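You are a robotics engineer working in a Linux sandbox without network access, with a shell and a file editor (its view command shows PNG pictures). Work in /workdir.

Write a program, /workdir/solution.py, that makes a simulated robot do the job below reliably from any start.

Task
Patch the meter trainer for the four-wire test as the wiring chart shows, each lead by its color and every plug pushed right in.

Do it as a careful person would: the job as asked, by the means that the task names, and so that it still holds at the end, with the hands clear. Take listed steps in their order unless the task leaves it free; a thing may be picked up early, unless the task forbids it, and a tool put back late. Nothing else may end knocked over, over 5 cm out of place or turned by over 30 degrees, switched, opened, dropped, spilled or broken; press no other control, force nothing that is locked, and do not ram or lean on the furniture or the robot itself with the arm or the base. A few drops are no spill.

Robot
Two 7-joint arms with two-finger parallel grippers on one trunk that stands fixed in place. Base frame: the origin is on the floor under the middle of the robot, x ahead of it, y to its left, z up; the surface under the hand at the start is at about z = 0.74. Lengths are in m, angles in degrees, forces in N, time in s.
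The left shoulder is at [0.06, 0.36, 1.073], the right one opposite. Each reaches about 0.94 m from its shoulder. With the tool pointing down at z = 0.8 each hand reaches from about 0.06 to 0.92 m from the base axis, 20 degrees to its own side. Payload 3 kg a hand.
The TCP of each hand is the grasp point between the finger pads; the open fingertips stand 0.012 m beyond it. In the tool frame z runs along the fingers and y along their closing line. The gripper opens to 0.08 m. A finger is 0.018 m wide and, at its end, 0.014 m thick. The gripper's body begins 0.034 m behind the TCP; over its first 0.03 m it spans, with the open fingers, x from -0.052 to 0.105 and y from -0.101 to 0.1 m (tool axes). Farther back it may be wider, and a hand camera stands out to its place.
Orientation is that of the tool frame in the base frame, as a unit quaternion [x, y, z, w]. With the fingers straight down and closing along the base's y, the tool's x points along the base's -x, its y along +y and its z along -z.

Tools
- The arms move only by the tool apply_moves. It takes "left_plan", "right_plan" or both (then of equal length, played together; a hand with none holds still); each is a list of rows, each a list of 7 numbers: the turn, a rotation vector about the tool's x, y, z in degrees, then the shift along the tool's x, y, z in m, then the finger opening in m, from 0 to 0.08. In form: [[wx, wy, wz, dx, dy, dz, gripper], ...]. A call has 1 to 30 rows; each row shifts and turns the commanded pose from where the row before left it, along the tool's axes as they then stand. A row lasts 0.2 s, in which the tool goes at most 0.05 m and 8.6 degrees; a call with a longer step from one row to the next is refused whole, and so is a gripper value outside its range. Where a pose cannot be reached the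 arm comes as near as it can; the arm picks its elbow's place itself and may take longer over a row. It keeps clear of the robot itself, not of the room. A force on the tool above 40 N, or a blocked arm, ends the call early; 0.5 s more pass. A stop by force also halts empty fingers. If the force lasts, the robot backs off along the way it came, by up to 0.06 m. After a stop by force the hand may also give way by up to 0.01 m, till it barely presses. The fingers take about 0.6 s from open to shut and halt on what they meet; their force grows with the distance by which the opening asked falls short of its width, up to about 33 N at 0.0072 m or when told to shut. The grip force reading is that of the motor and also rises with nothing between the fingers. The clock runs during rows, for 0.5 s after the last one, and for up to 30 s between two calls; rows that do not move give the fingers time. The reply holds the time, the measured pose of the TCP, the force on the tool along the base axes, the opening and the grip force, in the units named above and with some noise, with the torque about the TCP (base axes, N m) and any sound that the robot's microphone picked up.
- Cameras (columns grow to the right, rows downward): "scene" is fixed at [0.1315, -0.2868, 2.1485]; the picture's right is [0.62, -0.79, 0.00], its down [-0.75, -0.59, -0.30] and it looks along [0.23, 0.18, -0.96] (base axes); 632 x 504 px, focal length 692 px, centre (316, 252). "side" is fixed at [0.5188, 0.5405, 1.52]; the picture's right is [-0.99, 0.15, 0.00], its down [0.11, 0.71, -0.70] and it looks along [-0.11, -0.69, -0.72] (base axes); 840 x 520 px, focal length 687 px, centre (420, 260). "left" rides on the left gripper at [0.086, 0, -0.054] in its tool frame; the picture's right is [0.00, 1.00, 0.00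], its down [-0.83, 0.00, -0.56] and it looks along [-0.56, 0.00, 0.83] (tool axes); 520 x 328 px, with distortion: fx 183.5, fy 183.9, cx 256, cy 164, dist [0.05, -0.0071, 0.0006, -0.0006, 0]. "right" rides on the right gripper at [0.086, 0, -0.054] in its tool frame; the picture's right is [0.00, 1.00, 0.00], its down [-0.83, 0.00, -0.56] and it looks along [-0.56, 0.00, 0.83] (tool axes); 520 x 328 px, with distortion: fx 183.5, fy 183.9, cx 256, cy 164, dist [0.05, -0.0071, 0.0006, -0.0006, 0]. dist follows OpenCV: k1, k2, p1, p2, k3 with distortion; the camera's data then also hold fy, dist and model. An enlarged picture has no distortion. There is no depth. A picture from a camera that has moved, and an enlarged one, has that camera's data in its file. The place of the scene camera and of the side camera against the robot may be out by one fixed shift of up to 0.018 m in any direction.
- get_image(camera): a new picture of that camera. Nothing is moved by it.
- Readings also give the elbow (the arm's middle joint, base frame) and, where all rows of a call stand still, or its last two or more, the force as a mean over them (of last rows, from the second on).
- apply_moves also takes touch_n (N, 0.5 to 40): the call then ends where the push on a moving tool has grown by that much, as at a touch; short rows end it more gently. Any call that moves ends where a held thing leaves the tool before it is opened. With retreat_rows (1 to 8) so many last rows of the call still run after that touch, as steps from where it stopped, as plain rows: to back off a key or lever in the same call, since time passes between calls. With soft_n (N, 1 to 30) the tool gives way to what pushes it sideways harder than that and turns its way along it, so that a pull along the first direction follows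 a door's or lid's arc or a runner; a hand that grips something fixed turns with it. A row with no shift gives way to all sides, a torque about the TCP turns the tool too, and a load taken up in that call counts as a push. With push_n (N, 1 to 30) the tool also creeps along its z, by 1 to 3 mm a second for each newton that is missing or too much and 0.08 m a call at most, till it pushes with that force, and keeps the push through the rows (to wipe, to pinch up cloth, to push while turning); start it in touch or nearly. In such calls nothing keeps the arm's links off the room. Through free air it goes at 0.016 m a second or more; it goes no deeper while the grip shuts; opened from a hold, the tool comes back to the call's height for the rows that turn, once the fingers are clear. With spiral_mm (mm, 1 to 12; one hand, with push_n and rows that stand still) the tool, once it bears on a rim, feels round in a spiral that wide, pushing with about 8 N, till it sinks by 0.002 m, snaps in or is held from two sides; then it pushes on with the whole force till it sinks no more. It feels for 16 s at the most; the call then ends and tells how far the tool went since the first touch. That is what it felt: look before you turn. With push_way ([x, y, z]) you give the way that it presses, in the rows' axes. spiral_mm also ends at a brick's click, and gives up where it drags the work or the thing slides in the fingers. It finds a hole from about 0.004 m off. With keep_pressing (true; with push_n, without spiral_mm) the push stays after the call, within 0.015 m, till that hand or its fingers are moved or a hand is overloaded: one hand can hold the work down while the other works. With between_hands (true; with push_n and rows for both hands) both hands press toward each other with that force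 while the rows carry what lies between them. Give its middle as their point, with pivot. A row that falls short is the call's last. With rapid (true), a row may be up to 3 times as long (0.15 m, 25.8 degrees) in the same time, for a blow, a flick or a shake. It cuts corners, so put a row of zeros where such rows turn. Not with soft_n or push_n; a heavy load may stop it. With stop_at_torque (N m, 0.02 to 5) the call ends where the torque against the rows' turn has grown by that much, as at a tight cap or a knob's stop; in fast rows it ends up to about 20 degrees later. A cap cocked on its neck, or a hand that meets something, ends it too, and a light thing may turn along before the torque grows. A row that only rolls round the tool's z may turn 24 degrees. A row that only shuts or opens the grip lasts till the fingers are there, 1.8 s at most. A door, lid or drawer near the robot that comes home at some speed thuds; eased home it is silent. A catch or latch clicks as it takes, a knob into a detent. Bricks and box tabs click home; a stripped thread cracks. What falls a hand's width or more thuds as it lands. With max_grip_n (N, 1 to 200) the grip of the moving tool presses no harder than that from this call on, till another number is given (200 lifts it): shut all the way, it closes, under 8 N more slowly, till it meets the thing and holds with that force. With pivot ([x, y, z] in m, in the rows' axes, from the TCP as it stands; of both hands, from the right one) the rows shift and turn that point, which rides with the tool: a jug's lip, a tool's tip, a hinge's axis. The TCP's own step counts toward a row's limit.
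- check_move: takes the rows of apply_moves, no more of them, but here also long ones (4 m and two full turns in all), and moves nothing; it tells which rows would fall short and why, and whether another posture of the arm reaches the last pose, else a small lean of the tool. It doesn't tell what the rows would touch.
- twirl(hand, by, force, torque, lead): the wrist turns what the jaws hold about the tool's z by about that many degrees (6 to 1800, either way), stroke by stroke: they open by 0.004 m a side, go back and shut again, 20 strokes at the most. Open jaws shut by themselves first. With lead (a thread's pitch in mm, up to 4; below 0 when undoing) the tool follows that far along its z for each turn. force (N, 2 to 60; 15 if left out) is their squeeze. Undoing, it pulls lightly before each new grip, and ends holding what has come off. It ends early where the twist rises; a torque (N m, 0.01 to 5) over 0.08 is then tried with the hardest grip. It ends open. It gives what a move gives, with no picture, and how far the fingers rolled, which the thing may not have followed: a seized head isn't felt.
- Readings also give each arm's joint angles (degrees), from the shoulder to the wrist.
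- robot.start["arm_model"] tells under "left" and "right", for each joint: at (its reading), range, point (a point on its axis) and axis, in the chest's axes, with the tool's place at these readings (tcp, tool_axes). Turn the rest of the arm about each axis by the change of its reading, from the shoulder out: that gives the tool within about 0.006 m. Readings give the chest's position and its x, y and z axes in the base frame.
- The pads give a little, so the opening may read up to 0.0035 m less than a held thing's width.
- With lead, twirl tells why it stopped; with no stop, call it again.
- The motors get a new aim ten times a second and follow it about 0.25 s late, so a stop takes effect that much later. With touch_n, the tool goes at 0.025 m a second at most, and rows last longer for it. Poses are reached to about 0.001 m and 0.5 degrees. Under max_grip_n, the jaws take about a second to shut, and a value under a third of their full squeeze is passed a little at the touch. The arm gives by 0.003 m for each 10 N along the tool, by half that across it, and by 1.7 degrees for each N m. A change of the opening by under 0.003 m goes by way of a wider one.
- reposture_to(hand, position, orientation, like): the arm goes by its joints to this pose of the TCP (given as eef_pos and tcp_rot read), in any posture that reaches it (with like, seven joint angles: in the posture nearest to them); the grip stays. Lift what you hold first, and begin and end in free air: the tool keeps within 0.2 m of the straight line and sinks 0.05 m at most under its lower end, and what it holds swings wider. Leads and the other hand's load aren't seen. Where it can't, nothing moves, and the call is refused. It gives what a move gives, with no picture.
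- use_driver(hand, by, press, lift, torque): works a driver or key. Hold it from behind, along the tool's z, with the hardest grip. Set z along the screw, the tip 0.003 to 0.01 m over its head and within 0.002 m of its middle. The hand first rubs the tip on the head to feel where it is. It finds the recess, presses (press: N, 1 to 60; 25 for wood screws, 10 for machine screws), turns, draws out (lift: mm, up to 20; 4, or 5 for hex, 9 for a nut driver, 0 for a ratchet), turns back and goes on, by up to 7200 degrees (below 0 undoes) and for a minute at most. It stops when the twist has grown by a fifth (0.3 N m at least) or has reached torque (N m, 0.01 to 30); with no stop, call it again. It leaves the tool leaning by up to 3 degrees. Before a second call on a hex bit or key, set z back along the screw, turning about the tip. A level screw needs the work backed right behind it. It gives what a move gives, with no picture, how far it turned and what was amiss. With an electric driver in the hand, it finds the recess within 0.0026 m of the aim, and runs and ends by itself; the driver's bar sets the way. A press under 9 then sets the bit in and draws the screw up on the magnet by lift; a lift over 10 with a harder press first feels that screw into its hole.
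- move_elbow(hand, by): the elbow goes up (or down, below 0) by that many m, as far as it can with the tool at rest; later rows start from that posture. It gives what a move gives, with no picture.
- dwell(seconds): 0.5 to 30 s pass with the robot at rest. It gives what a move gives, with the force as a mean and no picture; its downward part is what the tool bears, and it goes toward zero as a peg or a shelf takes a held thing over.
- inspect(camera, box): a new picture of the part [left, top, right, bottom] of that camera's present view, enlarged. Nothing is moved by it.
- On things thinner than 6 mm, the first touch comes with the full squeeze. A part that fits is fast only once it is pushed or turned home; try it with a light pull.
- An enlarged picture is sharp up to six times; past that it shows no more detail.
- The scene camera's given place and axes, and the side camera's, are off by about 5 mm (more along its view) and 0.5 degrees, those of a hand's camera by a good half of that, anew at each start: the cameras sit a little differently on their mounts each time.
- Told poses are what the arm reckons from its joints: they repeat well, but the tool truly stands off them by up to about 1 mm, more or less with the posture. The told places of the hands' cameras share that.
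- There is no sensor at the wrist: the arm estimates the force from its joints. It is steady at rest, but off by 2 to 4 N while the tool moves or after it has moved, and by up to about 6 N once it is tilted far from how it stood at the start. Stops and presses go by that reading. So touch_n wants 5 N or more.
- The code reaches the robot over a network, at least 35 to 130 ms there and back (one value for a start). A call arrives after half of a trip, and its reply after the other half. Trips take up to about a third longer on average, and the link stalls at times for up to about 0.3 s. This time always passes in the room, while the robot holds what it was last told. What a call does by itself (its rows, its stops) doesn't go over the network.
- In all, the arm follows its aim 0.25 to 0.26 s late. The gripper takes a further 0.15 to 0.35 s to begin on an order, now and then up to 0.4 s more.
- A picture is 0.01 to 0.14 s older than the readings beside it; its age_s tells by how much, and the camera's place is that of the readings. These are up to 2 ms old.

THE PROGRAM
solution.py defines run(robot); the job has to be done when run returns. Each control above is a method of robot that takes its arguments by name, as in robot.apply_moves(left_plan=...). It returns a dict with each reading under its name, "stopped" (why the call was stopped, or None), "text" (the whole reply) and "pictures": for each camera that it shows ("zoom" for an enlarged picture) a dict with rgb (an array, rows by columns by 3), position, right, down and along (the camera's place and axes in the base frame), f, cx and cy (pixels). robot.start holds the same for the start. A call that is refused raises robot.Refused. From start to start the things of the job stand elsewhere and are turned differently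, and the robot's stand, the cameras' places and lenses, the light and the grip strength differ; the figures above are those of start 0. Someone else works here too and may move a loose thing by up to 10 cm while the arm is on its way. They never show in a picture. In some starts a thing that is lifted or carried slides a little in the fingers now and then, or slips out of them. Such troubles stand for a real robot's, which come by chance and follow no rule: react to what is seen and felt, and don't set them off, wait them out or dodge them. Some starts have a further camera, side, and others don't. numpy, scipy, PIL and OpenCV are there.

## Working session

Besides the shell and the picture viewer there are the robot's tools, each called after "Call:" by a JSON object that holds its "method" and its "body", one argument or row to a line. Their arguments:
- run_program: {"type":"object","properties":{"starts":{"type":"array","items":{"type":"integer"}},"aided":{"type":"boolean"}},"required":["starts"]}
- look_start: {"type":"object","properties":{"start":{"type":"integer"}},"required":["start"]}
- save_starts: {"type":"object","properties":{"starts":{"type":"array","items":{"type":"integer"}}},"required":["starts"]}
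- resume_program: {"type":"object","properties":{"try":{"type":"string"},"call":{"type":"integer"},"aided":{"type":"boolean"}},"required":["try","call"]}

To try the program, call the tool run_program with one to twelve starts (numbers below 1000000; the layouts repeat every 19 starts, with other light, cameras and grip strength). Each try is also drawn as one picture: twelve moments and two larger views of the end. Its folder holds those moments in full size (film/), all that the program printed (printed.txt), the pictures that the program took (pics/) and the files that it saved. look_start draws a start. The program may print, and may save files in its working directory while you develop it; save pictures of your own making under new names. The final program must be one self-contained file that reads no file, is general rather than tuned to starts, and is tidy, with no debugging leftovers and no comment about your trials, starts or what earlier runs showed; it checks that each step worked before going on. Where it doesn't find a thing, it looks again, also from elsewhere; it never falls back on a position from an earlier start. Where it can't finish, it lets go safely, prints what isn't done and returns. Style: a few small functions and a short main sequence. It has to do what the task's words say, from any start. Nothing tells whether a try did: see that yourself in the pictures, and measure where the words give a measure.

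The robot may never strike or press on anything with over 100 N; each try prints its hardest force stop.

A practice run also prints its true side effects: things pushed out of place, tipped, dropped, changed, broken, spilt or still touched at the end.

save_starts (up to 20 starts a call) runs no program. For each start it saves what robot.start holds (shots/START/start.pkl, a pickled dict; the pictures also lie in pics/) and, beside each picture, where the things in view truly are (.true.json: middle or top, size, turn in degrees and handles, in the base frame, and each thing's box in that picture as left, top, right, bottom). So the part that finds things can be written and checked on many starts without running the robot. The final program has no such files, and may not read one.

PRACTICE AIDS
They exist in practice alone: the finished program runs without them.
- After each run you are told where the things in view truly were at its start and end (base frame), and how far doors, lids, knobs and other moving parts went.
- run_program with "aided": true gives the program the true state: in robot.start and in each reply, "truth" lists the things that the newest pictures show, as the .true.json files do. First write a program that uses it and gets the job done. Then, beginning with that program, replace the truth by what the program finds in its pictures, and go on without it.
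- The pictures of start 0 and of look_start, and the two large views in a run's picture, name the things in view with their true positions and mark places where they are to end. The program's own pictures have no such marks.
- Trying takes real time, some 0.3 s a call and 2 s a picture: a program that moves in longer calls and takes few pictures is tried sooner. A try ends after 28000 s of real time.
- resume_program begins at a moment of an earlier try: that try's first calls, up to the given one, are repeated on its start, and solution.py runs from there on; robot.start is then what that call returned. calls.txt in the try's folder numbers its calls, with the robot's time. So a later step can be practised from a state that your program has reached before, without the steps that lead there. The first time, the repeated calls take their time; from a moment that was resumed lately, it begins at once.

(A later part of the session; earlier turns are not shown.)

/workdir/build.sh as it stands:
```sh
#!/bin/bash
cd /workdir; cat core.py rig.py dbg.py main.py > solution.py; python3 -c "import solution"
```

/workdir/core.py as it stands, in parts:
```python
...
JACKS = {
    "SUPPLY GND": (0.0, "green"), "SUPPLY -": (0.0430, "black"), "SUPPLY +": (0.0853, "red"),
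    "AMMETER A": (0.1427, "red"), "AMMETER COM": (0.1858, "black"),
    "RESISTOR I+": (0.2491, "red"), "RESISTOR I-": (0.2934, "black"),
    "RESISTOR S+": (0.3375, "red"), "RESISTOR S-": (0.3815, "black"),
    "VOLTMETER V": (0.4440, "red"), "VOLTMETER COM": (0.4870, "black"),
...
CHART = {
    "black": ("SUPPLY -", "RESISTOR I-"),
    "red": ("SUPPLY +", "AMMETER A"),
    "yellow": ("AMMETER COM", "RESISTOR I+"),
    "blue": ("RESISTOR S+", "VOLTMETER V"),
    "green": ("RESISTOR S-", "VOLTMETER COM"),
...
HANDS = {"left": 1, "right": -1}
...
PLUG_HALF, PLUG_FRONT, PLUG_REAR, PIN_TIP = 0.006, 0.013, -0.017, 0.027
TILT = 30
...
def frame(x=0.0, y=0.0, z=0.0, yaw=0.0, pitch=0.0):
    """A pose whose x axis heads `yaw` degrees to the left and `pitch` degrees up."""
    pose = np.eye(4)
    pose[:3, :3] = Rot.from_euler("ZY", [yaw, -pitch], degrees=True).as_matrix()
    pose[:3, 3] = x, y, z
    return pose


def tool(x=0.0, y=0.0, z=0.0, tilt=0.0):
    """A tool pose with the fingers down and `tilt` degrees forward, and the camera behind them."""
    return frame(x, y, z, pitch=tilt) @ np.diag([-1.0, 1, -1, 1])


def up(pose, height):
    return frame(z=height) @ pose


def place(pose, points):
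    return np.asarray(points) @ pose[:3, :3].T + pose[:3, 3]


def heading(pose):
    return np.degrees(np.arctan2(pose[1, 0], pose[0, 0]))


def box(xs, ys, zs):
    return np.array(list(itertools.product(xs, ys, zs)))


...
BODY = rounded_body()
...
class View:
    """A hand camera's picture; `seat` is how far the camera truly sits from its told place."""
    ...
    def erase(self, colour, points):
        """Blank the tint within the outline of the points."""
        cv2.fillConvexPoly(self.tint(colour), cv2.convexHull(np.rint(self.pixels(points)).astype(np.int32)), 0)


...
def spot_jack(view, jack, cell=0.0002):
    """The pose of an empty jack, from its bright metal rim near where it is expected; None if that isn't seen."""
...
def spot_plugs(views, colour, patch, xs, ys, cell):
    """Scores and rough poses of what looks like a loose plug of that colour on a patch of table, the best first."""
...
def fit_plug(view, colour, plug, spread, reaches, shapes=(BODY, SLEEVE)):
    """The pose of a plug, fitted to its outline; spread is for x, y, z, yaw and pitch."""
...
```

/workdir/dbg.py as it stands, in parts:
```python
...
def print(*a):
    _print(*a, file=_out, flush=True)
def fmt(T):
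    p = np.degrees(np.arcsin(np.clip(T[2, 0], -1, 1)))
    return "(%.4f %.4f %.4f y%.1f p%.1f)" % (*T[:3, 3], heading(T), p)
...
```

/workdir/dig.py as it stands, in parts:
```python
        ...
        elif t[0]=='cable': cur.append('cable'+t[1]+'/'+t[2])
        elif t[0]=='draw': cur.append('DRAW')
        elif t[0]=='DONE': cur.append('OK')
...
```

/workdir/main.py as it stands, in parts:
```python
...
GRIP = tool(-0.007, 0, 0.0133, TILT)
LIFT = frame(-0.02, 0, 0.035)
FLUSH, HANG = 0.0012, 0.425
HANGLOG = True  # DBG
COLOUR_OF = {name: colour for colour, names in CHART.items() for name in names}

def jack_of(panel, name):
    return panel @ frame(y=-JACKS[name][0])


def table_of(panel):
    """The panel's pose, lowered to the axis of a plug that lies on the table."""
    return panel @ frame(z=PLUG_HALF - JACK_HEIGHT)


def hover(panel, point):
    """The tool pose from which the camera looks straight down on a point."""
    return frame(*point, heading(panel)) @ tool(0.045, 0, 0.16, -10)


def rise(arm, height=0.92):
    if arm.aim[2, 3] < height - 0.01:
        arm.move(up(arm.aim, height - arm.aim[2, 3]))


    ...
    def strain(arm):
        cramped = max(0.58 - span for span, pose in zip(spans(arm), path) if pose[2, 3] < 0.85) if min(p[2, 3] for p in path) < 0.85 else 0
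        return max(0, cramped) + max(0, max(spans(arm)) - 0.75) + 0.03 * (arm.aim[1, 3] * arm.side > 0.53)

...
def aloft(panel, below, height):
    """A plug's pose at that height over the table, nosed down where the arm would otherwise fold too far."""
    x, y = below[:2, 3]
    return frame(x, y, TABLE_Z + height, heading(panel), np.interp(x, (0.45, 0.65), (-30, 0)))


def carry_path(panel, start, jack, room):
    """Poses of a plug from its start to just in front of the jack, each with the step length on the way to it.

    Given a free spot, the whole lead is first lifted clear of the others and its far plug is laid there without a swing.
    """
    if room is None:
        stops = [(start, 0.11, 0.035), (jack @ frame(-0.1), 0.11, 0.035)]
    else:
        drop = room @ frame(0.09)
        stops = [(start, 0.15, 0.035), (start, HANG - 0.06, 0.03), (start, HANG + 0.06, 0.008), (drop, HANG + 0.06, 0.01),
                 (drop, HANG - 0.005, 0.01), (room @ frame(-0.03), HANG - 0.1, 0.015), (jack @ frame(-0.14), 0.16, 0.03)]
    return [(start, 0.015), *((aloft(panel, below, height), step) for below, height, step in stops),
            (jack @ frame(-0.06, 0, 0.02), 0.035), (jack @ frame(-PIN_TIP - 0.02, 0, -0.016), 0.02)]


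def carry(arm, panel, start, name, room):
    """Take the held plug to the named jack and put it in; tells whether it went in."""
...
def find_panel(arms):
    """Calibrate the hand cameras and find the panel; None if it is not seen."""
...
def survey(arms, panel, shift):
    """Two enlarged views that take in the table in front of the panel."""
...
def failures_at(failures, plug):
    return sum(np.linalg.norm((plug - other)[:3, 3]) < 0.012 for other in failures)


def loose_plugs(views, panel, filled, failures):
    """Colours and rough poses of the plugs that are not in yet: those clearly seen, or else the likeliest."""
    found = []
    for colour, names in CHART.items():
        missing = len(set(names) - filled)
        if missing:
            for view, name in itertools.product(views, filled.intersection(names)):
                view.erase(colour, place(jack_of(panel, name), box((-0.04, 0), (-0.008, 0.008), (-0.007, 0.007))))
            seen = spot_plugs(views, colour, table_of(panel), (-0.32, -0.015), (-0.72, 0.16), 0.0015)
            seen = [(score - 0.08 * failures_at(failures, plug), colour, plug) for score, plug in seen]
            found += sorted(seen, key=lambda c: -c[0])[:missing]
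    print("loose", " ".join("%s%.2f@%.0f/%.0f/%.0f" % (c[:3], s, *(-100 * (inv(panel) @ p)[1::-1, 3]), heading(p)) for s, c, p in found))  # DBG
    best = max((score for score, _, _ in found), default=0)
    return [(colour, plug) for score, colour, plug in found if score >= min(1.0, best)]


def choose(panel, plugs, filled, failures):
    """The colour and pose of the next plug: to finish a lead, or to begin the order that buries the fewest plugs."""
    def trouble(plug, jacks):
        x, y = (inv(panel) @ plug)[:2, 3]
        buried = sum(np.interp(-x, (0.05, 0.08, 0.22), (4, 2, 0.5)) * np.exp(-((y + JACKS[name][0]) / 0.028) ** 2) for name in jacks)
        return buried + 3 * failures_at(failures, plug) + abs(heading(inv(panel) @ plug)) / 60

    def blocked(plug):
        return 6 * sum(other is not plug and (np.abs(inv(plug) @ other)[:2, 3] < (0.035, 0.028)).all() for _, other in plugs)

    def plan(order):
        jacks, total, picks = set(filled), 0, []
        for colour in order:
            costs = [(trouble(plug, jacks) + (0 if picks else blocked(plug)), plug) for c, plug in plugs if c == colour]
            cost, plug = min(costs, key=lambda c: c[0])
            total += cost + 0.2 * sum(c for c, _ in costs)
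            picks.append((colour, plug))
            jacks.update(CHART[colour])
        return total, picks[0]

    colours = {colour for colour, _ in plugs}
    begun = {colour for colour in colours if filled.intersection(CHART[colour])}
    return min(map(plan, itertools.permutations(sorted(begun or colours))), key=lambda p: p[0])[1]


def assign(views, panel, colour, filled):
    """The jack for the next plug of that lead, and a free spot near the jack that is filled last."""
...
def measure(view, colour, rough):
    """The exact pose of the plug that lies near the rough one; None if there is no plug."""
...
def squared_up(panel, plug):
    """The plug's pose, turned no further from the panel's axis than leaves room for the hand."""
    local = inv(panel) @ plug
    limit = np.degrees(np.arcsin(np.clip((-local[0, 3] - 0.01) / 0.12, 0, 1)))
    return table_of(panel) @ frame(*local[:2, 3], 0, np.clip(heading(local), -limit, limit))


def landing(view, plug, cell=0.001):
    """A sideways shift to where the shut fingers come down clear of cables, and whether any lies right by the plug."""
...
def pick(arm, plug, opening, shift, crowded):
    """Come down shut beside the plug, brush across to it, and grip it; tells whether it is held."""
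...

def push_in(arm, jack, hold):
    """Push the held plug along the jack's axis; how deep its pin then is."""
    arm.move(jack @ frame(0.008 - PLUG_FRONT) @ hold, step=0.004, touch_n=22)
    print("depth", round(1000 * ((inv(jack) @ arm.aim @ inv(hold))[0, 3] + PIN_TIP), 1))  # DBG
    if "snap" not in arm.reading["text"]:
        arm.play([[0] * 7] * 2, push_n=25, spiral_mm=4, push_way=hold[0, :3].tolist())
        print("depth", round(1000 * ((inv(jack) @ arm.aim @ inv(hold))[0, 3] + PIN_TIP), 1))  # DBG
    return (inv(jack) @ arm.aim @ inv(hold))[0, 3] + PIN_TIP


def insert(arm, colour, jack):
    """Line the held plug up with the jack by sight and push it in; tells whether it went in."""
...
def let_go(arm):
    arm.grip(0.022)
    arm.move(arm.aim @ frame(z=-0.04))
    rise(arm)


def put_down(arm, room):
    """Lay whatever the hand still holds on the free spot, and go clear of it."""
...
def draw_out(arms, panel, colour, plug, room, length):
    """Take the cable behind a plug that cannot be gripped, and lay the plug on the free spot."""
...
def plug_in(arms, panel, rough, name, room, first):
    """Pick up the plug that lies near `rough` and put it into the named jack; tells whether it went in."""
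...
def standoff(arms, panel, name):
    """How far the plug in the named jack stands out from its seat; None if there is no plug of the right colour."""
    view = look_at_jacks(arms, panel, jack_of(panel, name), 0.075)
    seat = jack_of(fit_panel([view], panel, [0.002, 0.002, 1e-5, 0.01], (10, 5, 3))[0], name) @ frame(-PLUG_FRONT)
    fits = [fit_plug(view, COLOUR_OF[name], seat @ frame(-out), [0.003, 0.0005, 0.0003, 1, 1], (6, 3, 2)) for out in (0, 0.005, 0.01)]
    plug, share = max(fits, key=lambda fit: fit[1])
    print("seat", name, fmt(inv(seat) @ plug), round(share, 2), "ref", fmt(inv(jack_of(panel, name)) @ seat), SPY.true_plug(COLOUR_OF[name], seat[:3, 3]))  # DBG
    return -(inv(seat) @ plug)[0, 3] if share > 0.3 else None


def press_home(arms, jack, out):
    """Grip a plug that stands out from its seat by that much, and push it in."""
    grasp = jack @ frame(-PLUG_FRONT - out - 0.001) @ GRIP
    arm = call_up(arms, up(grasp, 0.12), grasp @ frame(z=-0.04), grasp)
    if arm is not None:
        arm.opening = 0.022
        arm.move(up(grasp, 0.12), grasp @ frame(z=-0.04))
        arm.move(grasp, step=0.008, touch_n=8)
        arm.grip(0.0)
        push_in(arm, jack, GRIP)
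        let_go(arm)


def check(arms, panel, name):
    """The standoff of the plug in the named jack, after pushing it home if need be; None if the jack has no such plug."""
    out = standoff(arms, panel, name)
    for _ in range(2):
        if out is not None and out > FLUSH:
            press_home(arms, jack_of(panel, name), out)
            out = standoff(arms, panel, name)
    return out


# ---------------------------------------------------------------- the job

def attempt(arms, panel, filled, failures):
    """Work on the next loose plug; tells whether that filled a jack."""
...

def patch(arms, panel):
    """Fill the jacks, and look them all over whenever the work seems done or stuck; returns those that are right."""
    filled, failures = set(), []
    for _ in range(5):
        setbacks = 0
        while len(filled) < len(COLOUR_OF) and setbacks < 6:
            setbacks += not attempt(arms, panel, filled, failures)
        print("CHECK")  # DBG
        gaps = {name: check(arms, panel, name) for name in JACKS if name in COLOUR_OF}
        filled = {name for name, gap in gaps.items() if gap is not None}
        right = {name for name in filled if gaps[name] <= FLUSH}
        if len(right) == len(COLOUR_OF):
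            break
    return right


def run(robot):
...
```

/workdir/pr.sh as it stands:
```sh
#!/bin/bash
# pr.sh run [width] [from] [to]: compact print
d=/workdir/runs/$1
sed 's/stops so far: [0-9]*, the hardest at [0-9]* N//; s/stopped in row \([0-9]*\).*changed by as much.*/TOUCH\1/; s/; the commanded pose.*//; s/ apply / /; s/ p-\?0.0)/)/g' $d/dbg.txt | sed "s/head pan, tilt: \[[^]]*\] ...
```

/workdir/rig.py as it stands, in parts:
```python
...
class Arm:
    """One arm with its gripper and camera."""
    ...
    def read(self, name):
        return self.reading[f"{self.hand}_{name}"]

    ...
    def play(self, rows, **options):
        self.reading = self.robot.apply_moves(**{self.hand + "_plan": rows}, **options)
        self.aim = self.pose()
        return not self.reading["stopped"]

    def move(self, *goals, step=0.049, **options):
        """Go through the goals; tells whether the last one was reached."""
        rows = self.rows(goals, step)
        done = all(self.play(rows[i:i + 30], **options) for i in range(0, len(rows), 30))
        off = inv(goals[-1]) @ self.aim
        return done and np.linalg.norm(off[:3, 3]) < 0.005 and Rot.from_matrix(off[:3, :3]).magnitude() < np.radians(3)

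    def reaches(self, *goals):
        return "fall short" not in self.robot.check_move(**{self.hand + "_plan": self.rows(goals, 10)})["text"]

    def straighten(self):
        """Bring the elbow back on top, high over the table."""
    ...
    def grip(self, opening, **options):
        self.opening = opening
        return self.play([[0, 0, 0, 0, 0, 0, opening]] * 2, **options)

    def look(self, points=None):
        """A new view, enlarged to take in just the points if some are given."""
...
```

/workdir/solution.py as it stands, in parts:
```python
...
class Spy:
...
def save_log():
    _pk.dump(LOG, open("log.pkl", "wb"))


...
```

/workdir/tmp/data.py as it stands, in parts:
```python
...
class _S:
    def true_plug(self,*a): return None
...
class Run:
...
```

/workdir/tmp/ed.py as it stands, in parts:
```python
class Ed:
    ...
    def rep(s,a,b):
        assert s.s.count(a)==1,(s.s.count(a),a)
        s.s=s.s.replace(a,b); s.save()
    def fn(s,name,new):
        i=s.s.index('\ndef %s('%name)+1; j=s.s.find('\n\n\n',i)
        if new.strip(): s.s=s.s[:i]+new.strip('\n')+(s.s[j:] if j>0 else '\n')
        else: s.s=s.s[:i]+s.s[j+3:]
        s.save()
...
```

```bash
cd /workdir && J=1 ./pr.sh 020_start38 330 188 236 | cut -c1-260; python3 - <<'E'
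import pickle
s=pickle.load(open('/workdir/shots/0/start.pkl','rb'))
for j in s['arm_model']['right']['joints'] if 'joints' in s['arm_model']['right'] else [s['arm_model']['right']]: print(j)
E
```

```text
   #188 t259 l [0.4498, 0.5497, 0.9998] F[-1.8, -0.3, 0.1] w0.022 J[-18, -14, -8, 145, -2, 49, -24]  
   #190 t261 r [0.504, -0.3624, 0.9046] F[-0.2, -0.1, 0.1] w0.022 J[-98, -23, 99, 139, 29, 52, -21]  
plug green (0.4620 -0.3639 0.7456 y-24.2 p-0.2) 0.78 ([0.462, -0.365, 0.746], 156.0, 90)
landing [0/0]
   #192 t264 r [0.4559, -0.3609, 0.8048] F[-0.4, 1.0, 1.4] w0.0 J[-129, -28, 140, 166, 4, -32, 39]  
   #193 t266 r [0.4564, -0.361, 0.7947] F[-0.4, -1.4, 1.9] w0.0 J[-132, -30, 143, 165, 4, -33, 39] {'touch_n': 10} 
   #194 t267 r [0.4568, -0.3608, 0.7947] F[0.5, -1.6, 2.2] w0.022 J[-132, -30, 143, 165, 4, -33, 39]  
   #195 t268 r [0.4379, -0.3524, 0.8298] F[0.8, 0.4, 0.0] w0.022 J[-120, -20, 134, 171, 12, -28, 32]  
   #196 t269 r [0.439, -0.3526, 0.9195] F[0.5, -0.4, 1.1] w0.022 J[-55, -29, 83, 165, 82, 4, -26]  
   #197 t271 r [0.4347, -0.1896, 1.0448] F[-0.3, -1.4, -0.5] w0.022 J[-56, -31, 70, 129, 30, 88, -3]  
loose bla1.28@18/14/10 bla1.17@12/15/10 yel1.31@-1/13/10 yel1.31@5/12/10 gre1.23@48/11/-20
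----- 1 green VOLTMETER COM (0.4591 -0.3618 0.7460 y-20.0) 1
   #201 t275 r [0.4467, -0.3394, 0.9028] F[-0.4, 2.8, 0.2] w0.022 J[-73, -21, 79, 150, 29, 49, -19]  
cable 1.0 0.003 -20
draw (0.4037 -0.3382 0.7430 y-20.0) -> (0.4069 -0.4298 0.7430 y-0.0) 0.06
   #203 t276 r [0.447, -0.3395, 0.9195] F[-2.1, 2.8, -1.8] w0.022 J[-69, -24, 74, 149, 30, 53, -20]  
   #204 t278 r [0.4494, -0.5488, 0.9996] F[-2.0, -0.3, 3.2] w0.022 J[-79, -23, 52, 145, 23, 52, -43]  
   #205 check: left hand would fall short: row 6, 7, 8, 9 (row 6: the arm is stretched; short by 0.082 m and 21.0 degrees; no clear posture reaches the last pose from here)
   #206 t281 l [0.4505, 0.3018, 1.0002] F[-1.6, -0.1, -0.3] w0.022 J[-3, -22, 12, 152, 6, 49, 4]  
   #207 t282 repos l [0.4504, 0.3002, 1.0001] F[-1.4, 1.5, -0.4] w0.022 J[-8, -22, 16, 152, 8, 49, 2] {'hand': 'left', 'position': [0.45, 0.3, 1.0], 'orientation': [0, 1, 0, 0], 'like': [-8.2, -5.1, 42.8, 126.9, 4.2, 57.0, 32.2]} 
   #208 check: left hand would fall short: row 6, 7, 8, 9 (row 6: the arm is stretched; short by 0.08 m and 21.0 degrees; no clear posture reaches the last pose from here)
   #209 t284 l [0.4502, 0.551, 1.0012] F[-2.7, 0.5, -1.3] w0.022 J[-21, -14, -5, 145, -1, 48, -25]  
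   #211 t288 r [0.4035, -0.3396, 0.765] F[-0.2, 1.9, 0.1] w0.0 J[-111, -29, 132, 155, 78, 21, -33]  
   #212 t289 r [0.4036, -0.3395, 0.765] F[-0.3, 1.9, 0.3] w0.02 J[-111, -29, 132, 155, 78, 21, -33]  
   #213 t291 r [0.4035, -0.3383, 0.7525] F[-0.6, 0.8, 2.0] w0.02 J[-113, -32, 135, 153, 83, 22, -36] {'touch_n': 10} 
   #214 t292 r [0.4035, -0.3383, 0.7525] F[-0.6, 0.4, 1.6] w0.0018 J[-113, -32, 135, 153, 83, 22, -36]  
   #215 t297 r [0.4062, -0.4301, 0.7564] F[0.1, 1.2, 1.5] w0.0018 J[-132, -29, 138, 153, 76, 20, -70]  
   #216 t298 r [0.4067, -0.4298, 0.7567] F[-0.7, 1.4, 1.2] w0.0218 J[-132, -29, 138, 153, 76, 20, -69]  
   #217 t301 r [0.4072, -0.4306, 0.9196] F[-1.0, 3.2, -0.4] w0.0218 J[-69, -34, 65, 160, 45, 46, -46]  
   #218 t303 r [0.4336, -0.1303, 1.0474] F[-1.8, 0.1, 0.0] w0.0218 J[-61, -38, 76, 124, 39, 93, -3]  
loose bla1.31@18/14/10 bla1.25@12/15/10 yel1.31@-1/13/10 yel1.31@5/12/10 gre1.31@55/10/-10
----- 2 green VOLTMETER COM (0.4696 -0.4323 0.7460 y-10.0) 0
   #222 t308 r [0.5137, -0.4312, 0.9038] F[-1.5, 1.3, -0.5] w0.0218 J[-109, -32, 100, 135, 37, 56, -35]  
plug green (0.4738 -0.4352 0.7455 y-14.7 p0.2) 0.78 ([0.474, -0.436, 0.746], 165.0, 90)
landing [0/0]
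   #224 t311 r [0.4653, -0.4335, 0.8042] F[1.2, -1.6, 2.9] w0.0 J[-100, -52, 113, 152, 133, 33, -83]  
   #225 t313 r [0.4679, -0.4337, 0.7728] F[-0.9, -0.6, 1.8] w0.0 J[-104, -56, 119, 150, 137, 35, -85] {'touch_n': 10} 
   #226 t314 r [0.4678, -0.4336, 0.7729] F[-0.6, -0.6, 1.5] w0.02 J[-104, -56, 119, 150, 137, 35, -85]  
   #227 t316 r [0.4672, -0.4339, 0.759] F[0.0, -0.1, 2.3] w0.02 J[-105, -59, 121, 149, 140, 37, -85] {'touch_n': 8} 
   #228 t317 r [0.4671, -0.4339, 0.7591] F[0.1, -0.1, 2.2] w0.011 J[-105, -59, 121, 149, 140, 36, -85]  
   #229 t321 r [0.5108, -0.3662, 0.7763] F[-2.6, -0.7, 2.3] w0.011 J[-102, -53, 120, 144, 134, 35, -92]  
held (0.0019 0.0002 -0.0003 y0.2 p-0.3) 0.81 prior (0.5172 -0.3659 0.7637 y0.2 p0.3) ([0.518, -0.366, 0.764], -180.0, 90) jack (0.0000 0.0032 0.0006 y0.0) 0.88
   #231 t323 r [0.5238, -0.3635, 0.7938] F[-1.5, -0.8, 0.9] w0.011 J[-101, -51, 118, 144, 130, 34, -89] {'touch_n': 12} 
   #232 t325 r [0.5455, -0.3637, 0.793] F[-20.2, 2.3, 0.0] w0.011 J[-104, -53, 118, 140, 126, 33, -86] {'touch_n': 22} heard: snap
depth 16.2
   #233 t328 r [0.5455, -0.3637, 0.7929] F[-1.4, 0.0, 1.6] w0.022 J[-104, -53, 118, 140, 126, 33, -86]  
   #234 t328 r [0.5313, -0.3638, 0.8289] F[0.4, 0.9, 1.2] w0.022 J[-98, -47, 112, 144, 122, 31, -84]  
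   #235 t330 r [0.5314, -0.3639, 0.9188] F[1.4, -0.5, 1.6] w0.022 J[-83, -33, 94, 149, 99, 22, -72]  
{'at': [-6.36, -10.69, 0.32, 133.63, 0.06, 57.06, -6.08], 'range': [[-164.0, 164.0], [-99.0, 99.0], [-164.0, 164.0], [6.0, 174.0], [-164.0, 164.0], [-33.0, 179.0], [-209.0, 119.0]], 'point': [[0.06, -0.36, 0.0], [0.06, -0.36, 0.0], [0.0017, -0.3535, 0.3105], [0.0824, -0.362, 0.3258], [0.4474, -0.4008, 0.1863], [0.4474, -0.4008, 0.1863], [0.5349, -0.4102, 0.0793]], 'axis': [[0.0, 0.0, 1.0], [0.1108, 0.9938, 0.0], [-0.1844, 0.0206, 0.9826], [0.1053, 0.9944, -0.001], [0.8345, -0.0889, -0.5437], [0.1059, 0.9944, -0.0001], [0.0, -0.0001, -1.0]], 'slides': [False, False, False, False, False, False, False], 'tcp': [0.5349, -0.4102, -0.0207], 'tool_axes': [[-1.0, 0.0, 0.0], [0.0, 1.0, -0.0001], [0.0, -0.0001, -1.0]]}
```

```bash
cd /workdir && cat tmp/ik.py; python3 -c "
import pickle; L=pickle.load(open('tmp/lay.pkl','rb'))
for k,v in L.items(): print(k,v[:2])"
```

```text
import sys,pickle; sys.path.insert(0,'/workdir')
from core import *
S=pickle.load(open('/workdir/shots/0/start.pkl','rb'))
def fk(q,h='right'):
    m=S['arm_model'][h]; T=np.eye(4)
    for a,p,d in zip(m['axis'],m['point'],np.array(q)-m['at']):
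        M=np.eye(4); M[:3,:3]=Rot.from_rotvec(np.array(a)/np.linalg.norm(a)*d,degrees=True).as_matrix(); M[:3,3]=p-M[:3,:3]@p; T=T@M
    E=np.eye(4); E[:3,:3]=np.array(m['tool_axes']).T; E[:3,3]=m['tcp']
    return frame(z=1.073)@T@E
def ik(T,j3=0,q0=None):
    def res(x):
        q=np.r_[x[:2],j3,x[2:]]; D=inv(T)@fk(q); return np.r_[D[:3,3]*1000,Rot.from_matrix(D[:3,:3]).as_rotvec()*200]
    best=[]
    for j5,j6 in ((0,40),(0,-20),(60,20),(-60,20),(90,-20),(-90,-20)):
        r=least_squares(res,[np.degrees(np.arctan2(T[1,3]+0.36,T[0,3])),20,120,j5,j6,-j5],max_nfev=40)
        if r.cost<1: best.append(np.r_[r.x[:2],j3,r.x[2:]])
    return min(best,key=lambda q:abs(q[4]),default=None)
GRIP = tool(-0.007, 0, 0.0133, TILT)
if __name__=='__main__':
    for name,z,p in (('pick',0.746,0),('pre',0.80,0),('pre-20',0.80,-20),('mid',0.96,0),('mid-30',0.96,-30),('top',1.26,0)):
        print(name,'(J4,J5,J6) by x; rows dy')
        for dy in (0,0.1,0.2,0.35,0.5):
            out=[]
            for x in (0.35,0.42,0.5,0.55,0.62,0.7):
                q=ik(frame(x,-0.36+dy,z,0,p)@GRIP); out.append('      -      ' if q is None else '%4.0f%5.0f%4.0f'%tuple(q[3:6]))
            print('%.2f'%dy,' |'.join(out))
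0 (0.565, 0.122)
1 (0.615, 0.172)
2 (0.6649999999999999, 0.122)
3 (0.6649999999999999, 0.172)
4 (0.715, 0.172)
5 (0.6649999999999999, 0.122)
6 (0.31499999999999995, 0.072)
7 (0.7649999999999999, 0.272)
8 (0.6649999999999999, 0.272)
9 (0.715, 0.272)
10 (0.715, 0.122)
11 (0.715, 0.272)
12 (0.565, 0.172)
13 (0.615, 0.122)
14 (0.7649999999999999, 0.222)
15 (0.6649999999999999, 0.222)
16 (0.6649999999999999, 0.172)
17 (0.615, 0.222)
18 (0.715, 0.272)
```

```bash
cd /workdir && cp solution.py tmp/solution_v5.py && cp main.py tmp/main_v5.py && cp core.py tmp/core_v5.py && cp rig.py tmp/rig_v5.py && cat >> solution.py <<'E'


def run(robot):
    global SPY
    SPY = robot = Spy(robot)
    arms = [Arm(robot, hand) for hand in HANDS]
    panel = find_panel(arms)
    jack = jack_of(panel, "RESISTOR S+")
    arm = arms[1]
    arm.opening = 0.012
    for p in (0, 8, 14, 20, -8, -14, -20):
        pose = jack @ frame(-PLUG_FRONT) @ frame(pitch=-p) @ GRIP
        arm.move(up(frame(-0.035) @ pose, 0.05))
        arm.move(frame(-0.035) @ pose, step=0.01, touch_n=8)
        arm.move(pose, step=0.004, touch_n=8)
        print("TILT", TILT - p, np.round(1000 * (arm.aim - pose)[:3, 3], 1))
        arm.move(up(frame(-0.035) @ pose, 0.01))
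    rise(arm)
    save_log()
E
```

```text
(no output)
```

Call:
{"method": "run_program", "body": {
  "starts": [48],
  "aided": true
}}

```text
start 48: the program ran to its end; ended at 68 s after 43 calls; force stops 0; side effects: none; picture: runs/021_start48/film.png
truly, at the start (base frame, m): black patch lead middle [0.5, -0.057, 0.743]; black banana plug middle [0.599, 0.029, 0.746], turned -61.0 degrees; black banana plug middle [0.62, -0.026, 0.746], turned -62.0 degrees; red patch lead middle [0.522, -0.317, 0.742]; red banana plug middle [0.631, -0.25, 0.746], turned -72.0 degrees; red banana plug middle [0.65, -0.307, 0.746], turned -72.0 degrees; yellow patch lead middle [0.534, 0.179, 0.742]; yellow banana plug middle [0.655, 0.137, 0.746], turned -123.0 degrees; yellow banana plug middle [0.623, 0.087, 0.746], turned -123.0 degrees; blue patch lead middle [0.557, -0.486, 0.742]; blue banana plug middle [0.644, -0.392, 0.746], turned -57.0 degrees; blue banana plug middle [0.677, -0.443, 0.746], turned -57.0 degrees; green patch lead middle [0.49, -0.138, 0.743]; green banana plug middle [0.597, -0.078, 0.746], turned -75.0 degrees; green banana plug middle [0.621, -0.128, 0.746], turned -74.0 degrees
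truly, at the end (base frame, m): black patch lead middle [0.5, -0.057, 0.743]; black banana plug middle [0.599, 0.029, 0.746], turned -61.0 degrees; black banana plug middle [0.62, -0.026, 0.746], turned -62.0 degrees; red patch lead middle [0.522, -0.317, 0.742]; red banana plug middle [0.631, -0.25, 0.746], turned -72.0 degrees; red banana plug middle [0.65, -0.307, 0.746], turned -72.0 degrees; yellow patch lead middle [0.534, 0.179, 0.742]; yellow banana plug middle [0.655, 0.137, 0.746], turned -123.0 degrees; yellow banana plug middle [0.623, 0.087, 0.746], turned -123.0 degrees; blue patch lead middle [0.557, -0.486, 0.742]; blue banana plug middle [0.644, -0.392, 0.746], turned -57.0 degrees; blue banana plug middle [0.677, -0.443, 0.746], turned -57.0 degrees; green patch lead middle [0.49, -0.138, 0.743]; green banana plug middle [0.597, -0.078, 0.746], turned -75.0 degrees; green banana plug middle [0.621, -0.128, 0.746], turned -74.0 degrees; wiring chart middle [0.997, -0.105, 0.921], turned -97.0 degrees
```

```bash
cd /workdir && ./build.sh; ./pr.sh 021_start48 150 | tail -38
```

```text
   #13 t17 r [0.6825, -0.2691, 0.9393] F[-1.6, -1.2, 1.0] w0.08  
panel (0.7163 0.1213 0.7795 y-0.1) 0.68
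   #15 t20 r [0.6604, -0.2181, 0.8438] F[1.9, -0.3, 1.0] w0.012  
   #16 t23 r [0.6612, -0.2154, 0.7926] F[0.2, -0.3, 1.1] w0.012 {'touch_n': 8} 
   #17 t26 r [0.6952, -0.2163, 0.7924] F[0.0, 0.3, 1.7] w0.012 {'touch_n': 8} 
TILT 30 [-0.4 -0.2 -0.4]
   #18 t26 r [0.6607, -0.2157, 0.8027] F[-0.1, 0.3, 1.4] w0.012  
   #19 t28 r [0.6627, -0.2167, 0.8443] F[-0.4, -1.3, 0.9] w0.012  
   #20 t30 r [0.6622, -0.2155, 0.7931] F[1.4, -0.6, 0.9] w0.012 {'touch_n': 8} 
   #21 t33 r [0.6973, -0.2169, 0.7947] F[-4.8, 0.4, 5.1] w0.012 {'touch_n': 8} 
TILT 22 [-0.3 -0.8  1.1]
   #22 t34 r [0.6629, -0.216, 0.8021] F[-0.7, -1.0, -0.4] w0.012  
   #23 t35 r [0.6652, -0.2161, 0.8437] F[-0.4, -1.2, 1.1] w0.012  
   #24 t38 r [0.6638, -0.2159, 0.7943] F[-0.6, -0.3, 0.5] w0.012 {'touch_n': 8} 
   #25 t41 r [0.6927, -0.2163, 0.7964] F[-3.6, -0.1, 4.9] w0.012 {'touch_n': 8} TOUCH9
TILT 16 [-6.4 -0.2  2.3]
   #26 t43 r [0.6645, -0.2158, 0.8027] F[-0.9, -1.0, 0.3] w0.012  
   #27 t44 r [0.6661, -0.2161, 0.8444] F[0.5, -1.9, 1.4] w0.012  
   #28 t46 r [0.666, -0.2158, 0.7942] F[-0.8, -1.4, 0.8] w0.012 {'touch_n': 8} 
   #29 t48 r [0.6719, -0.2153, 0.7941] F[-2.3, 0.0, 1.4] w0.012 {'touch_n': 8} TOUCH4
TILT 10 [-28.7   0.8  -0.3]
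   #30 t48 r [0.6656, -0.2169, 0.8046] F[0.6, -0.1, 0.9] w0.012  
   #31 t50 r [0.6585, -0.2165, 0.8419] F[0.4, -0.7, 1.5] w0.012  
   #32 t53 r [0.6589, -0.2156, 0.7919] F[1.5, 0.1, 2.0] w0.012 {'touch_n': 8} 
   #33 t56 r [0.6937, -0.2174, 0.7918] F[0.1, -0.5, 0.9] w0.012 {'touch_n': 8} 
TILT 38 [-0.2 -1.3  0.1]
   #34 t56 r [0.6587, -0.2164, 0.8007] F[0.3, -0.5, 0.4] w0.012  
   #35 t57 r [0.6571, -0.2141, 0.8414] F[0.5, 0.9, 0.8] w0.012  
   #36 t60 r [0.6579, -0.2177, 0.7909] F[-0.1, 0.1, 0.0] w0.012 {'touch_n': 8} 
   #37 t62 r [0.6933, -0.2164, 0.791] F[0.6, -0.9, 1.4] w0.012 {'touch_n': 8} 
TILT 44 [ 0.7 -0.3  0.3]
   #38 t63 r [0.6566, -0.2163, 0.8009] F[1.7, 0.7, 0.4] w0.012  
   #39 t64 r [0.6573, -0.2155, 0.808] F[0.9, 0.1, 1.5] w0.012  
   #40 t65 r [0.6574, -0.2159, 0.808] F[1.2, -0.1, 1.0] w0.012 {'touch_n': 8} 
   #41 t66 r [0.6617, -0.2153, 0.8069] F[1.5, -0.2, 1.4] w0.012 {'touch_n': 8} 
TILT 50 [-29.8   0.8  17.3]
   #42 t67 r [0.6617, -0.2154, 0.807] F[1.1, 0.0, 1.2] w0.012  
   #43 t68 r [0.6605, -0.2151, 0.9197] F[1.5, -0.5, 0.7] w0.012  
```

```bash
cd /workdir && cat > tmp/o10.py <<'E'
import sys; sys.path.insert(0,'/workdir/tmp')
from data import *
C=pickle.load(open('/workdir/tmp/held.pkl','rb'))
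def job(c):
    st,k,col,pic,seat,tcp,true,jack=c
    v=View(pic,seat); prior=tcp@inv(GRIP)
    fits=[fit_plug(v,col,prior@frame(pitch=p),[0.001,0.0005,0.001,1,2],(10,5,3),[BODY]) for p in (0,7,14)]
    tz=true['centre'][2]+PIN_TIP*np.sin(np.radians(true['tilt']-90))
    return st,k,col,true['tilt']-90,[(np.degrees(np.arcsin(h[2,0])),s,1000*(place(h,(PIN_TIP,0,0))[2]-tz)) for h,s in fits]
if __name__=='__main__':
    from multiprocessing import Pool
    C=[c for c in C if c[6] is not None]
    R=Pool(2).map(job,C)
    pickle.dump(R,open('/workdir/tmp/o10.pkl','wb'))
    for st,k,col,t,out in R:
        if t>3 or max(o[1] for o in out[1:])>out[0][1]+0.03:
            print(st,k,col,t,' | '.join('%.1f %.2f %.1f'%o for o in out))
E
time python3 tmp/o10.py
```

```text
20 124 green 18 1.1 0.15 -18.7 | 6.2 0.10 -16.0 | 14.1 0.10 -12.4
20 208 green 0 0.9 0.35 -1.0 | 4.1 0.40 1.2 | 10.6 0.29 3.2
20 269 black 4 2.9 0.27 -2.5 | 7.1 0.25 -1.2 | 11.7 0.33 0.2
20 289 black -2 1.7 0.06 -2.6 | 10.6 0.21 0.0 | 16.1 0.21 3.6
21 187 blue 4 2.7 0.81 -0.2 | 2.9 0.75 -0.0 | 13.9 0.31 3.5
30 50 blue 1 -0.3 0.60 -1.0 | 0.4 0.67 -0.9 | 12.8 0.33 3.2
30 107 red 4 -2.4 0.58 -5.1 | 7.8 0.54 0.6 | 15.5 0.48 3.0
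30 131 blue 4 2.4 0.56 -1.2 | 3.3 0.77 -1.0 | 12.8 0.40 2.2
35 95 red 0 -0.9 0.62 -0.1 | -0.7 0.67 0.0 | 14.4 0.25 7.9
21 28 black 4 2.1 0.46 0.5 | 9.0 0.35 2.6 | 10.2 0.42 3.1
21 185 black 0 0.2 0.42 0.9 | 2.4 0.48 1.5 | 14.9 0.17 7.9
30 232 yellow -1 -1.0 0.71 -0.1 | -0.5 0.75 0.1 | 13.6 0.38 8.6
38 263 green -12 -1.0 0.08 3.1 | 7.4 0.04 6.4 | 15.4 0.15 11.9
38 284 green -12 -0.6 0.17 4.9 | 7.7 0.21 8.8 | 15.0 0.27 12.7
38 338 green -21 0.3 0.06 4.7 | 7.5 0.08 10.4 | 14.0 0.15 12.8
42 243 blue -15 -0.2 0.08 3.9 | 6.7 0.06 6.8 | 14.0 0.15 10.4
44 28 black 1 1.0 0.46 0.1 | 2.7 0.54 0.5 | 14.3 0.29 6.4
44 50 red 8 5.6 0.62 -1.4 | 6.9 0.77 -1.1 | 11.5 0.46 0.5
44 72 green 1 -0.2 0.67 -1.2 | 0.1 0.75 -1.1 | 13.3 0.44 8.0
44 187 black 6 2.5 0.38 -1.0 | 6.0 0.50 0.2 | 10.3 0.48 1.3
45 82 red 0 -0.1 0.62 -0.8 | 0.4 0.75 -0.7 | 14.5 0.25 6.3
45 197 green 6 4.8 0.60 -0.8 | 5.4 0.58 -0.5 | 14.2 0.46 2.2
46 73 red 4 3.3 0.79 -0.9 | 3.9 0.60 -0.6 | 13.8 0.38 2.6
46 140 green 1 0.9 0.77 -0.7 | 1.3 0.81 -0.6 | 13.1 0.35 3.4
48 74 red 4 2.9 0.62 0.3 | 3.3 0.67 0.5 | 13.6 0.44 3.8
50 116 blue 0 -0.1 0.71 0.6 | 0.2 0.75 0.7 | 12.7 0.33 4.7
50 160 green 4 4.0 0.81 1.0 | 4.6 0.79 1.2 | 13.3 0.38 4.1
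50 205 yellow 2 1.4 0.65 0.7 | 2.1 0.73 0.8 | 14.1 0.38 4.7
38 343 yellow 1 -0.1 0.69 0.0 | 0.4 0.73 0.1 | 13.2 0.46 9.0
38 366 yellow 0 -0.9 0.50 -0.8 | -0.4 0.56 -0.7 | 12.8 0.40 8.4
38 44 red 0 -1.2 0.65 -1.0 | -0.9 0.71 -0.9 | 12.3 0.48 8.1
38 171 green 0 -0.4 0.75 -0.2 | -0.2 0.79 -0.2 | 13.1 0.48 9.0
38 268 black 1 -0.1 0.40 -1.2 | 2.2 0.48 -0.7 | 14.1 0.23 5.3
38 327 yellow 1 -0.1 0.62 -0.9 | 0.8 0.77 -0.8 | 12.7 0.38 7.6
48 43 black 9 5.5 0.38 -0.5 | 10.9 0.46 1.2 | 11.6 0.46 1.4
48 48 black 16 2.5 0.35 -8.2 | 9.2 0.44 -4.3 | 17.1 0.58 0.1
48 86 black -7 0.6 0.27 0.3 | 2.8 0.27 1.2 | 15.2 0.40 8.2
48 204 blue 2 0.7 0.62 -0.1 | 0.9 0.73 0.0 | 13.9 0.23 6.7
48 326 green 0 -0.5 0.67 -0.2 | -0.1 0.71 -0.0 | 12.5 0.29 4.1
48 368 yellow 11 1.3 0.38 -5.2 | 8.9 0.56 -0.3 | 15.7 0.56 1.9
48 373 yellow 18 1.7 0.42 -9.8 | 7.9 0.44 -5.7 | 16.0 0.67 -0.6
real	0m11.789s
user	0m21.882s
sys	0m0.595s
```

```bash
cd /workdir && cat tmp/ed.py; PYTHONPATH=tmp python3 - <<'E'
from ed import Ed
m=Ed('main.py')
m.rep('HANGLOG = True  # DBG\n','')
m.fn('call_up','''def strain(arm, path):
    """How ill an arm suits a path: folded up tight near the table, stretched out far, or parked."""
    xs, ys, zs = np.array(path)[:, :3, 3].T
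    spans = np.hypot(xs - 0.06, ys - 0.36 * arm.side)
    cramped, stretched = np.max(0.58 - spans[zs < 0.85], initial=0), np.max(spans - 0.75, initial=0)
    return cramped + stretched + 0.03 * parked(arm) if stretched < 0.2 else np.inf


def call_up(arms, *path):
    """An arm that can go along the path, with the other one out of its way; None if neither can."""
    for arm in sorted((arm for arm in arms if strain(arm, path) < np.inf), key=lambda arm: strain(arm, path)):
        park(arms[arm is arms[0]])
        if arm.reaches(*path) or arm.straighten() and arm.reaches(*path):
            return arm
    return None
''')
m.fn('park','''def parked(arm):
    return arm.aim[1, 3] * arm.side > 0.53


def park(arm):
    if not parked(arm):
        rise(arm)
        arm.move(tool(0.45, 0.55 * arm.side, 1.0))
''')
m.fn('carry','''def carry(arm, panel, start, name, room, whole):
    """Take the held plug to the named jack and put it in, or else lay it on the free spot."""
    jack = jack_of(panel, name)
    poses, steps = zip(*carry_path(panel, start, jack, room if whole else None))
    whole and print("room", fmt(room))  # DBG
    if arm.move(*poses, step=steps) and insert(arm, COLOUR_OF[name], jack):
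        let_go(arm)
        return True
    put_down(arm, room)
    return False
''')
m.fn('carry_path','''def carry_path(panel, start, jack, room):
    """Tool poses that take a plug from its start to just in front of the jack, each with the step length to it.

    Given a free spot, the whole lead is first lifted clear of the others and its far plug is laid there.
    """
    if room is None:
        stops = [(start, 0.11, 0.035), (jack @ frame(-0.1), 0.11, 0.035)]
    else:
        drop = room @ frame(0.09)
        stops = [(start, 0.15, 0.035), (start, HANG - 0.06, 0.03), (start, HANG + 0.06, 0.008),
                 (drop, HANG + 0.06, 0.01), (drop, HANG - 0.005, 0.01), (room @ frame(-0.03), HANG - 0.1, 0.015),
                 (jack @ frame(-0.14), 0.16, 0.03)]
    path = [(start, 0.015), *((aloft(panel, below, height), step) for below, height, step in stops),
            (jack @ frame(-0.06, 0, 0.02), 0.035), (jack @ STANDBY, 0.02)]
    return [(plug @ GRIP, step) for plug, step in path]
''')
m.rep('LIFT = frame(-0.02, 0, 0.035)\n','LIFT = frame(-0.02, 0, 0.035)\nSTANDBY, SEATED = frame(-PIN_TIP - 0.02, 0, -0.016), frame(-PLUG_FRONT)\n')
m.fn('push_in','''def push_in(arm, jack, hold):
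    """Push the held plug along the jack's axis; tells whether it snapped home or got all but that far."""
    arm.move(jack @ SEATED @ frame(0.008) @ hold, step=0.004, touch_n=22)
    print("depth", round(1000 * ((inv(jack) @ arm.aim @ inv(hold))[0, 3] + PIN_TIP), 1))  # DBG
    if "snap" not in arm.reading["text"]:
        arm.play([[0] * 7] * 2, push_n=25, spiral_mm=4, push_way=hold[0, :3].tolist())
        print("depth", round(1000 * ((inv(jack) @ arm.aim @ inv(hold))[0, 3] + PIN_TIP), 1))  # DBG
    return "snap" in arm.reading["text"] or (inv(jack @ SEATED) @ arm.aim @ inv(hold))[0, 3] > -0.003
''')
m.fn('insert','''def sight(arm, colour, jack):
    """The jack's pose and the tool's pose on the held plug, which may have tipped in the fingers; None if it is gone."""
    view = arm.look(place(jack, box((0,), (-0.04, 0.04), (-0.05, 0.02))))
    tcp = view.told @ arm.mount
    fits = [fit_plug(view, colour, tcp @ inv(GRIP) @ frame(pitch=pitch), [0.001, 0.0005, 0.001, 1, 2], (10, 5, 3), [BODY])
            for pitch in (0, 7, 14)]
    held, share = max(fits, key=lambda fit: fit[1])
    seen, score = spot_jack(view, jack)
    print("held", fmt(inv(tcp @ inv(GRIP)) @ held), round(share, 2), "prior", fmt(tcp @ inv(GRIP)), SPY.true_plug(colour, held[:3, 3]), "jack", fmt(inv(jack) @ seen), round(float(score), 2))  # DBG
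    if arm.read("width") < 0.008 or share < 0.2:
        return None
    return seen if score > 0.6 else jack, inv(held) @ tcp if share > 0.42 else GRIP


def insert(arm, colour, jack):
    """Line the held plug up with the jack by sight and push it in; tells whether it went in."""
    for _ in range(2):
        target, hold = sight(arm, colour, jack) or (None, None)
        if target is None or not arm.move(target @ frame(-PIN_TIP - 0.005) @ hold, step=0.005, touch_n=12):
            return False
        tipped = TILT - 4 - np.degrees(np.arcsin(hold[0, 2]))
        if tipped > 1:
            # The hand would meet the panel's top, so the jack has to turn the plug back in the fingers.
            entry = target @ frame(0.004 - PIN_TIP)
            hold, tipped_hold = frame(-0.007, pitch=tipped) @ frame(0.007) @ hold, hold
            arm.move(entry @ tipped_hold, entry @ hold, step=0.005, touch_n=22)
        if push_in(arm, target, hold):
            return True
        arm.move(arm.aim @ inv(hold) @ frame(-0.015) @ hold, jack @ STANDBY @ GRIP, step=0.02)
    return False
''')
m.fn('plug_in','''def plug_in(arms, panel, rough, name, room, whole):
    """Pick up the plug that lies near `rough` and put it into the named jack; tells whether it went in."""
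    jack, plug, above = jack_of(panel, name), squared_up(panel, rough), hover(panel, rough[:3, 3])
    path = [pose for pose, _ in carry_path(panel, plug @ LIFT, jack, room if whole else None)]
    arm = call_up(arms, above, up(plug @ GRIP, 0.13), plug @ GRIP, *path, jack @ SEATED @ GRIP)
    if arm is None or not arm.move(above):
        return False
    view = arm.look(place(rough, box((-0.075, 0.04), (-0.065, 0.065), (0.012,))))
    lying = measure(view, COLOUR_OF[name], rough)
    if lying is None:
        return False
    plug = squared_up(panel, lying)
    askew = abs(heading(inv(plug) @ lying))
    if askew > 35:
        return False
    if not pick(arm, plug, 0.02 + 0.04 * np.sin(np.radians(askew)), *landing(view, plug)):
        let_go(arm)
        return False
    return carry(arm, panel, plug @ LIFT, name, room, whole)
''')
m.fn('press_home','''def grip_in_jack(arms, plug, *onward):
    """Grip a plug that sits in a jack, with an arm that can also go onward; None if there is no such arm."""
    grasp = plug @ frame(-0.001) @ GRIP
    approach = up(grasp, 0.12), grasp @ frame(z=-0.04)
    arm = call_up(arms, *approach, grasp, *onward)
    if arm is not None:
        arm.opening = 0.022
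        arm.move(*approach)
        arm.move(grasp, step=0.008, touch_n=8)
        arm.grip(0.0)
    return arm


def lay_anew(arms, panel, name, room):
    """Unplug a lead by its one plugged end, lay its far plug on the free spot, and plug it in again."""
    jack = jack_of(panel, name)
    start = jack @ frame(-0.05)
    print("relay")  # DBG
    arm = grip_in_jack(arms, jack @ SEATED, *(pose for pose, _ in carry_path(panel, start, jack, room)))
    if arm is not None:
        arm.move(start @ GRIP, step=0.006)
        carry(arm, panel, start, name, room, True)
''')
m.fn('check','''def check(arms, panel, name):
    """The standoff of the plug in the named jack, after pushing it home if need be; None if there is no such plug."""
    jack, out = jack_of(panel, name), standoff(arms, panel, name)
    for _ in range(2):
        arm = out is not None and out > FLUSH and grip_in_jack(arms, jack @ SEATED @ frame(-out))
        if arm:
            push_in(arm, jack, GRIP)
            let_go(arm)
            out = standoff(arms, panel, name)
    return out
''')
m.rep("name) @ frame(-PLUG_FRONT)\n    fits","name) @ SEATED\n    fits")
m.fn('loose_plugs','''def loose_plugs(views, panel, colours, filled, failures):
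    """Colours and rough poses of the plugs that are not in yet: those clearly seen, or else the likeliest."""
    found = []
    for colour in colours:
        for view, name in itertools.product(views, filled.intersection(CHART[colour])):
            view.erase(colour, place(jack_of(panel, name), box((-0.04, 0), (-0.008, 0.008), (-0.007, 0.007))))
        seen = spot_plugs(views, colour, table_of(panel), (-0.32, -0.015), (-0.72, 0.16), 0.0015)
        seen = [(score - 0.08 * failures_at(failures, plug), colour, plug) for score, plug in seen]
        found += sorted(seen, key=lambda c: -c[0])[:len(set(CHART[colour]) - filled)]
    print("loose", " ".join("%s%.2f@%.0f/%.0f/%.0f" % (c[:3], s, *(-100 * (inv(panel) @ p)[1::-1, 3]), heading(p)) for s, c, p in found))  # DBG
    best = max((score for score, _, _ in found), default=0)
    return [(colour, plug) for score, colour, plug in found if score >= min(1.0, best)]
''')
m.rep('''    colours = {colour for colour, _ in plugs}
    begun = {colour for colour in colours if filled.intersection(CHART[colour])}
    return min(map(plan, itertools.permutations(sorted(begun or colours))), key=lambda p: p[0])[1]
''','''    return min(map(plan, itertools.permutations(sorted({colour for colour, _ in plugs}))), key=lambda p: p[0])[1]
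''')
m.rep("The colour and pose of the next plug: to finish a lead, or to begin the order that buries the fewest plugs.","The colour and pose of the plug that begins the order of leads which buries the fewest plugs.")
m.fn('attempt','''def attempt(arms, panel, filled, failures, setbacks):
    """Work on the next loose plug, finishing a lead before beginning another; tells whether that filled a jack."""
    views = survey(arms, panel, (0, 0.06, -0.06)[setbacks % 3])
    unfinished = [colour for colour, names in CHART.items() if not filled.issuperset(names)]
    begun = [colour for colour in unfinished if filled.intersection(CHART[colour])]
    if begun and setbacks == 3:
        [name] = filled.intersection(CHART[begun[0]])
        print("-----", setbacks, begun[0], name, fmt(panel), 99)  # DBG
        lay_anew(arms, panel, name, assign(views, panel, begun[0], filled)[1])
        if check(arms, panel, name) is None:
            filled.remove(name)
        return False
    plugs = loose_plugs(views, panel, begun if begun and setbacks < 6 else unfinished, filled, failures)
    if not plugs:
        return False
    colour, plug = choose(panel, plugs, filled, failures)
    name, room = assign(views, panel, colour, filled)
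    tries = failures_at(failures, plug)
    print("-----", setbacks, colour, name, fmt(plug), tries)  # DBG
    if tries % 2:
        draw_out(arms, panel, colour, plug, room, 0.06 + 0.04 * (tries // 2 % 3))
    elif plug_in(arms, panel, plug, name, room, colour not in begun) and check(arms, panel, name) is not None:
        filled.add(name)
        print("DONE", name)  # DBG
        return True
    failures.append(plug)
    return False
''')
m.fn('patch','''def patch(arms, panel):
    """Fill the jacks, and look them all over whenever the work seems done or stuck; returns those that are right."""
    filled, failures = set(), []
    for _ in range(4):
        setbacks = 0
        for _ in range(30):
            if len(filled) < len(COLOUR_OF) and setbacks < 8:
                setbacks = 0 if attempt(arms, panel, filled, failures, setbacks) else setbacks + 1
        print("CHECK")  # DBG
        gaps = {name: check(arms, panel, name) for name in JACKS if name in COLOUR_OF}
        filled = {name for name, gap in gaps.items() if gap is not None}
        right = {name for name in filled if gaps[name] <= FLUSH}
        if len(right) == len(COLOUR_OF):
            break
    return right
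''')
E
./build.sh; sed -i "s/elif t\[0\]=='draw'/elif t[0]=='relay': cur.append('RELAY')\n        elif t[0]=='draw'/" dig.py
cat > tmp/seats.py <<'E'
import sys; sys.path.insert(0,'/workdir/tmp')
from data import *
r=Run(sys.argv[1]); print({h:np.round(s,5).tolist() for h,s in r.seat.items()})
E
python3 tmp/seats.py 020_start48; sed -n '40,50p;370,374p' runs/020_start48/calls.txt | cut -c1-150
```

```text
class Ed:
    def __init__(s,f): s.f='/workdir/'+f; s.s=open(s.f).read()
    def rep(s,a,b):
        assert s.s.count(a)==1,(s.s.count(a),a)
        s.s=s.s.replace(a,b); s.save()
    def fn(s,name,new):
        i=s.s.index('\ndef %s('%name)+1; j=s.s.find('\n\n\n',i)
        if new.strip(): s.s=s.s[:i]+new.strip('\n')+(s.s[j:] if j>0 else '\n')
        else: s.s=s.s[:i]+s.s[j+3:]
        s.save()
    def save(s): open(s.f,'w').write(s.s)
{'left': [0.00323, 0.0004, -0.00499, -0.0, 0.0, -0.00071], 'right': [-0.00181, 0.00182, -0.00024, 0.0, -0.0, 0.00215]}
40 52.5 s get_image
41 52.6 s get_image
42 54.5 s apply_moves
43 54.6 s inspect
44 56.3 s apply_moves
45 58.0 s apply_moves
46 75.2 s apply_moves
47 76.2 s apply_moves
48 76.3 s inspect
49 78.0 s apply_moves
50 80.0 s apply_moves
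370 524.5 s apply_moves
371 541.8 s apply_moves
372 542.9 s apply_moves
373 543.0 s inspect
374 544.7 s apply_moves
```

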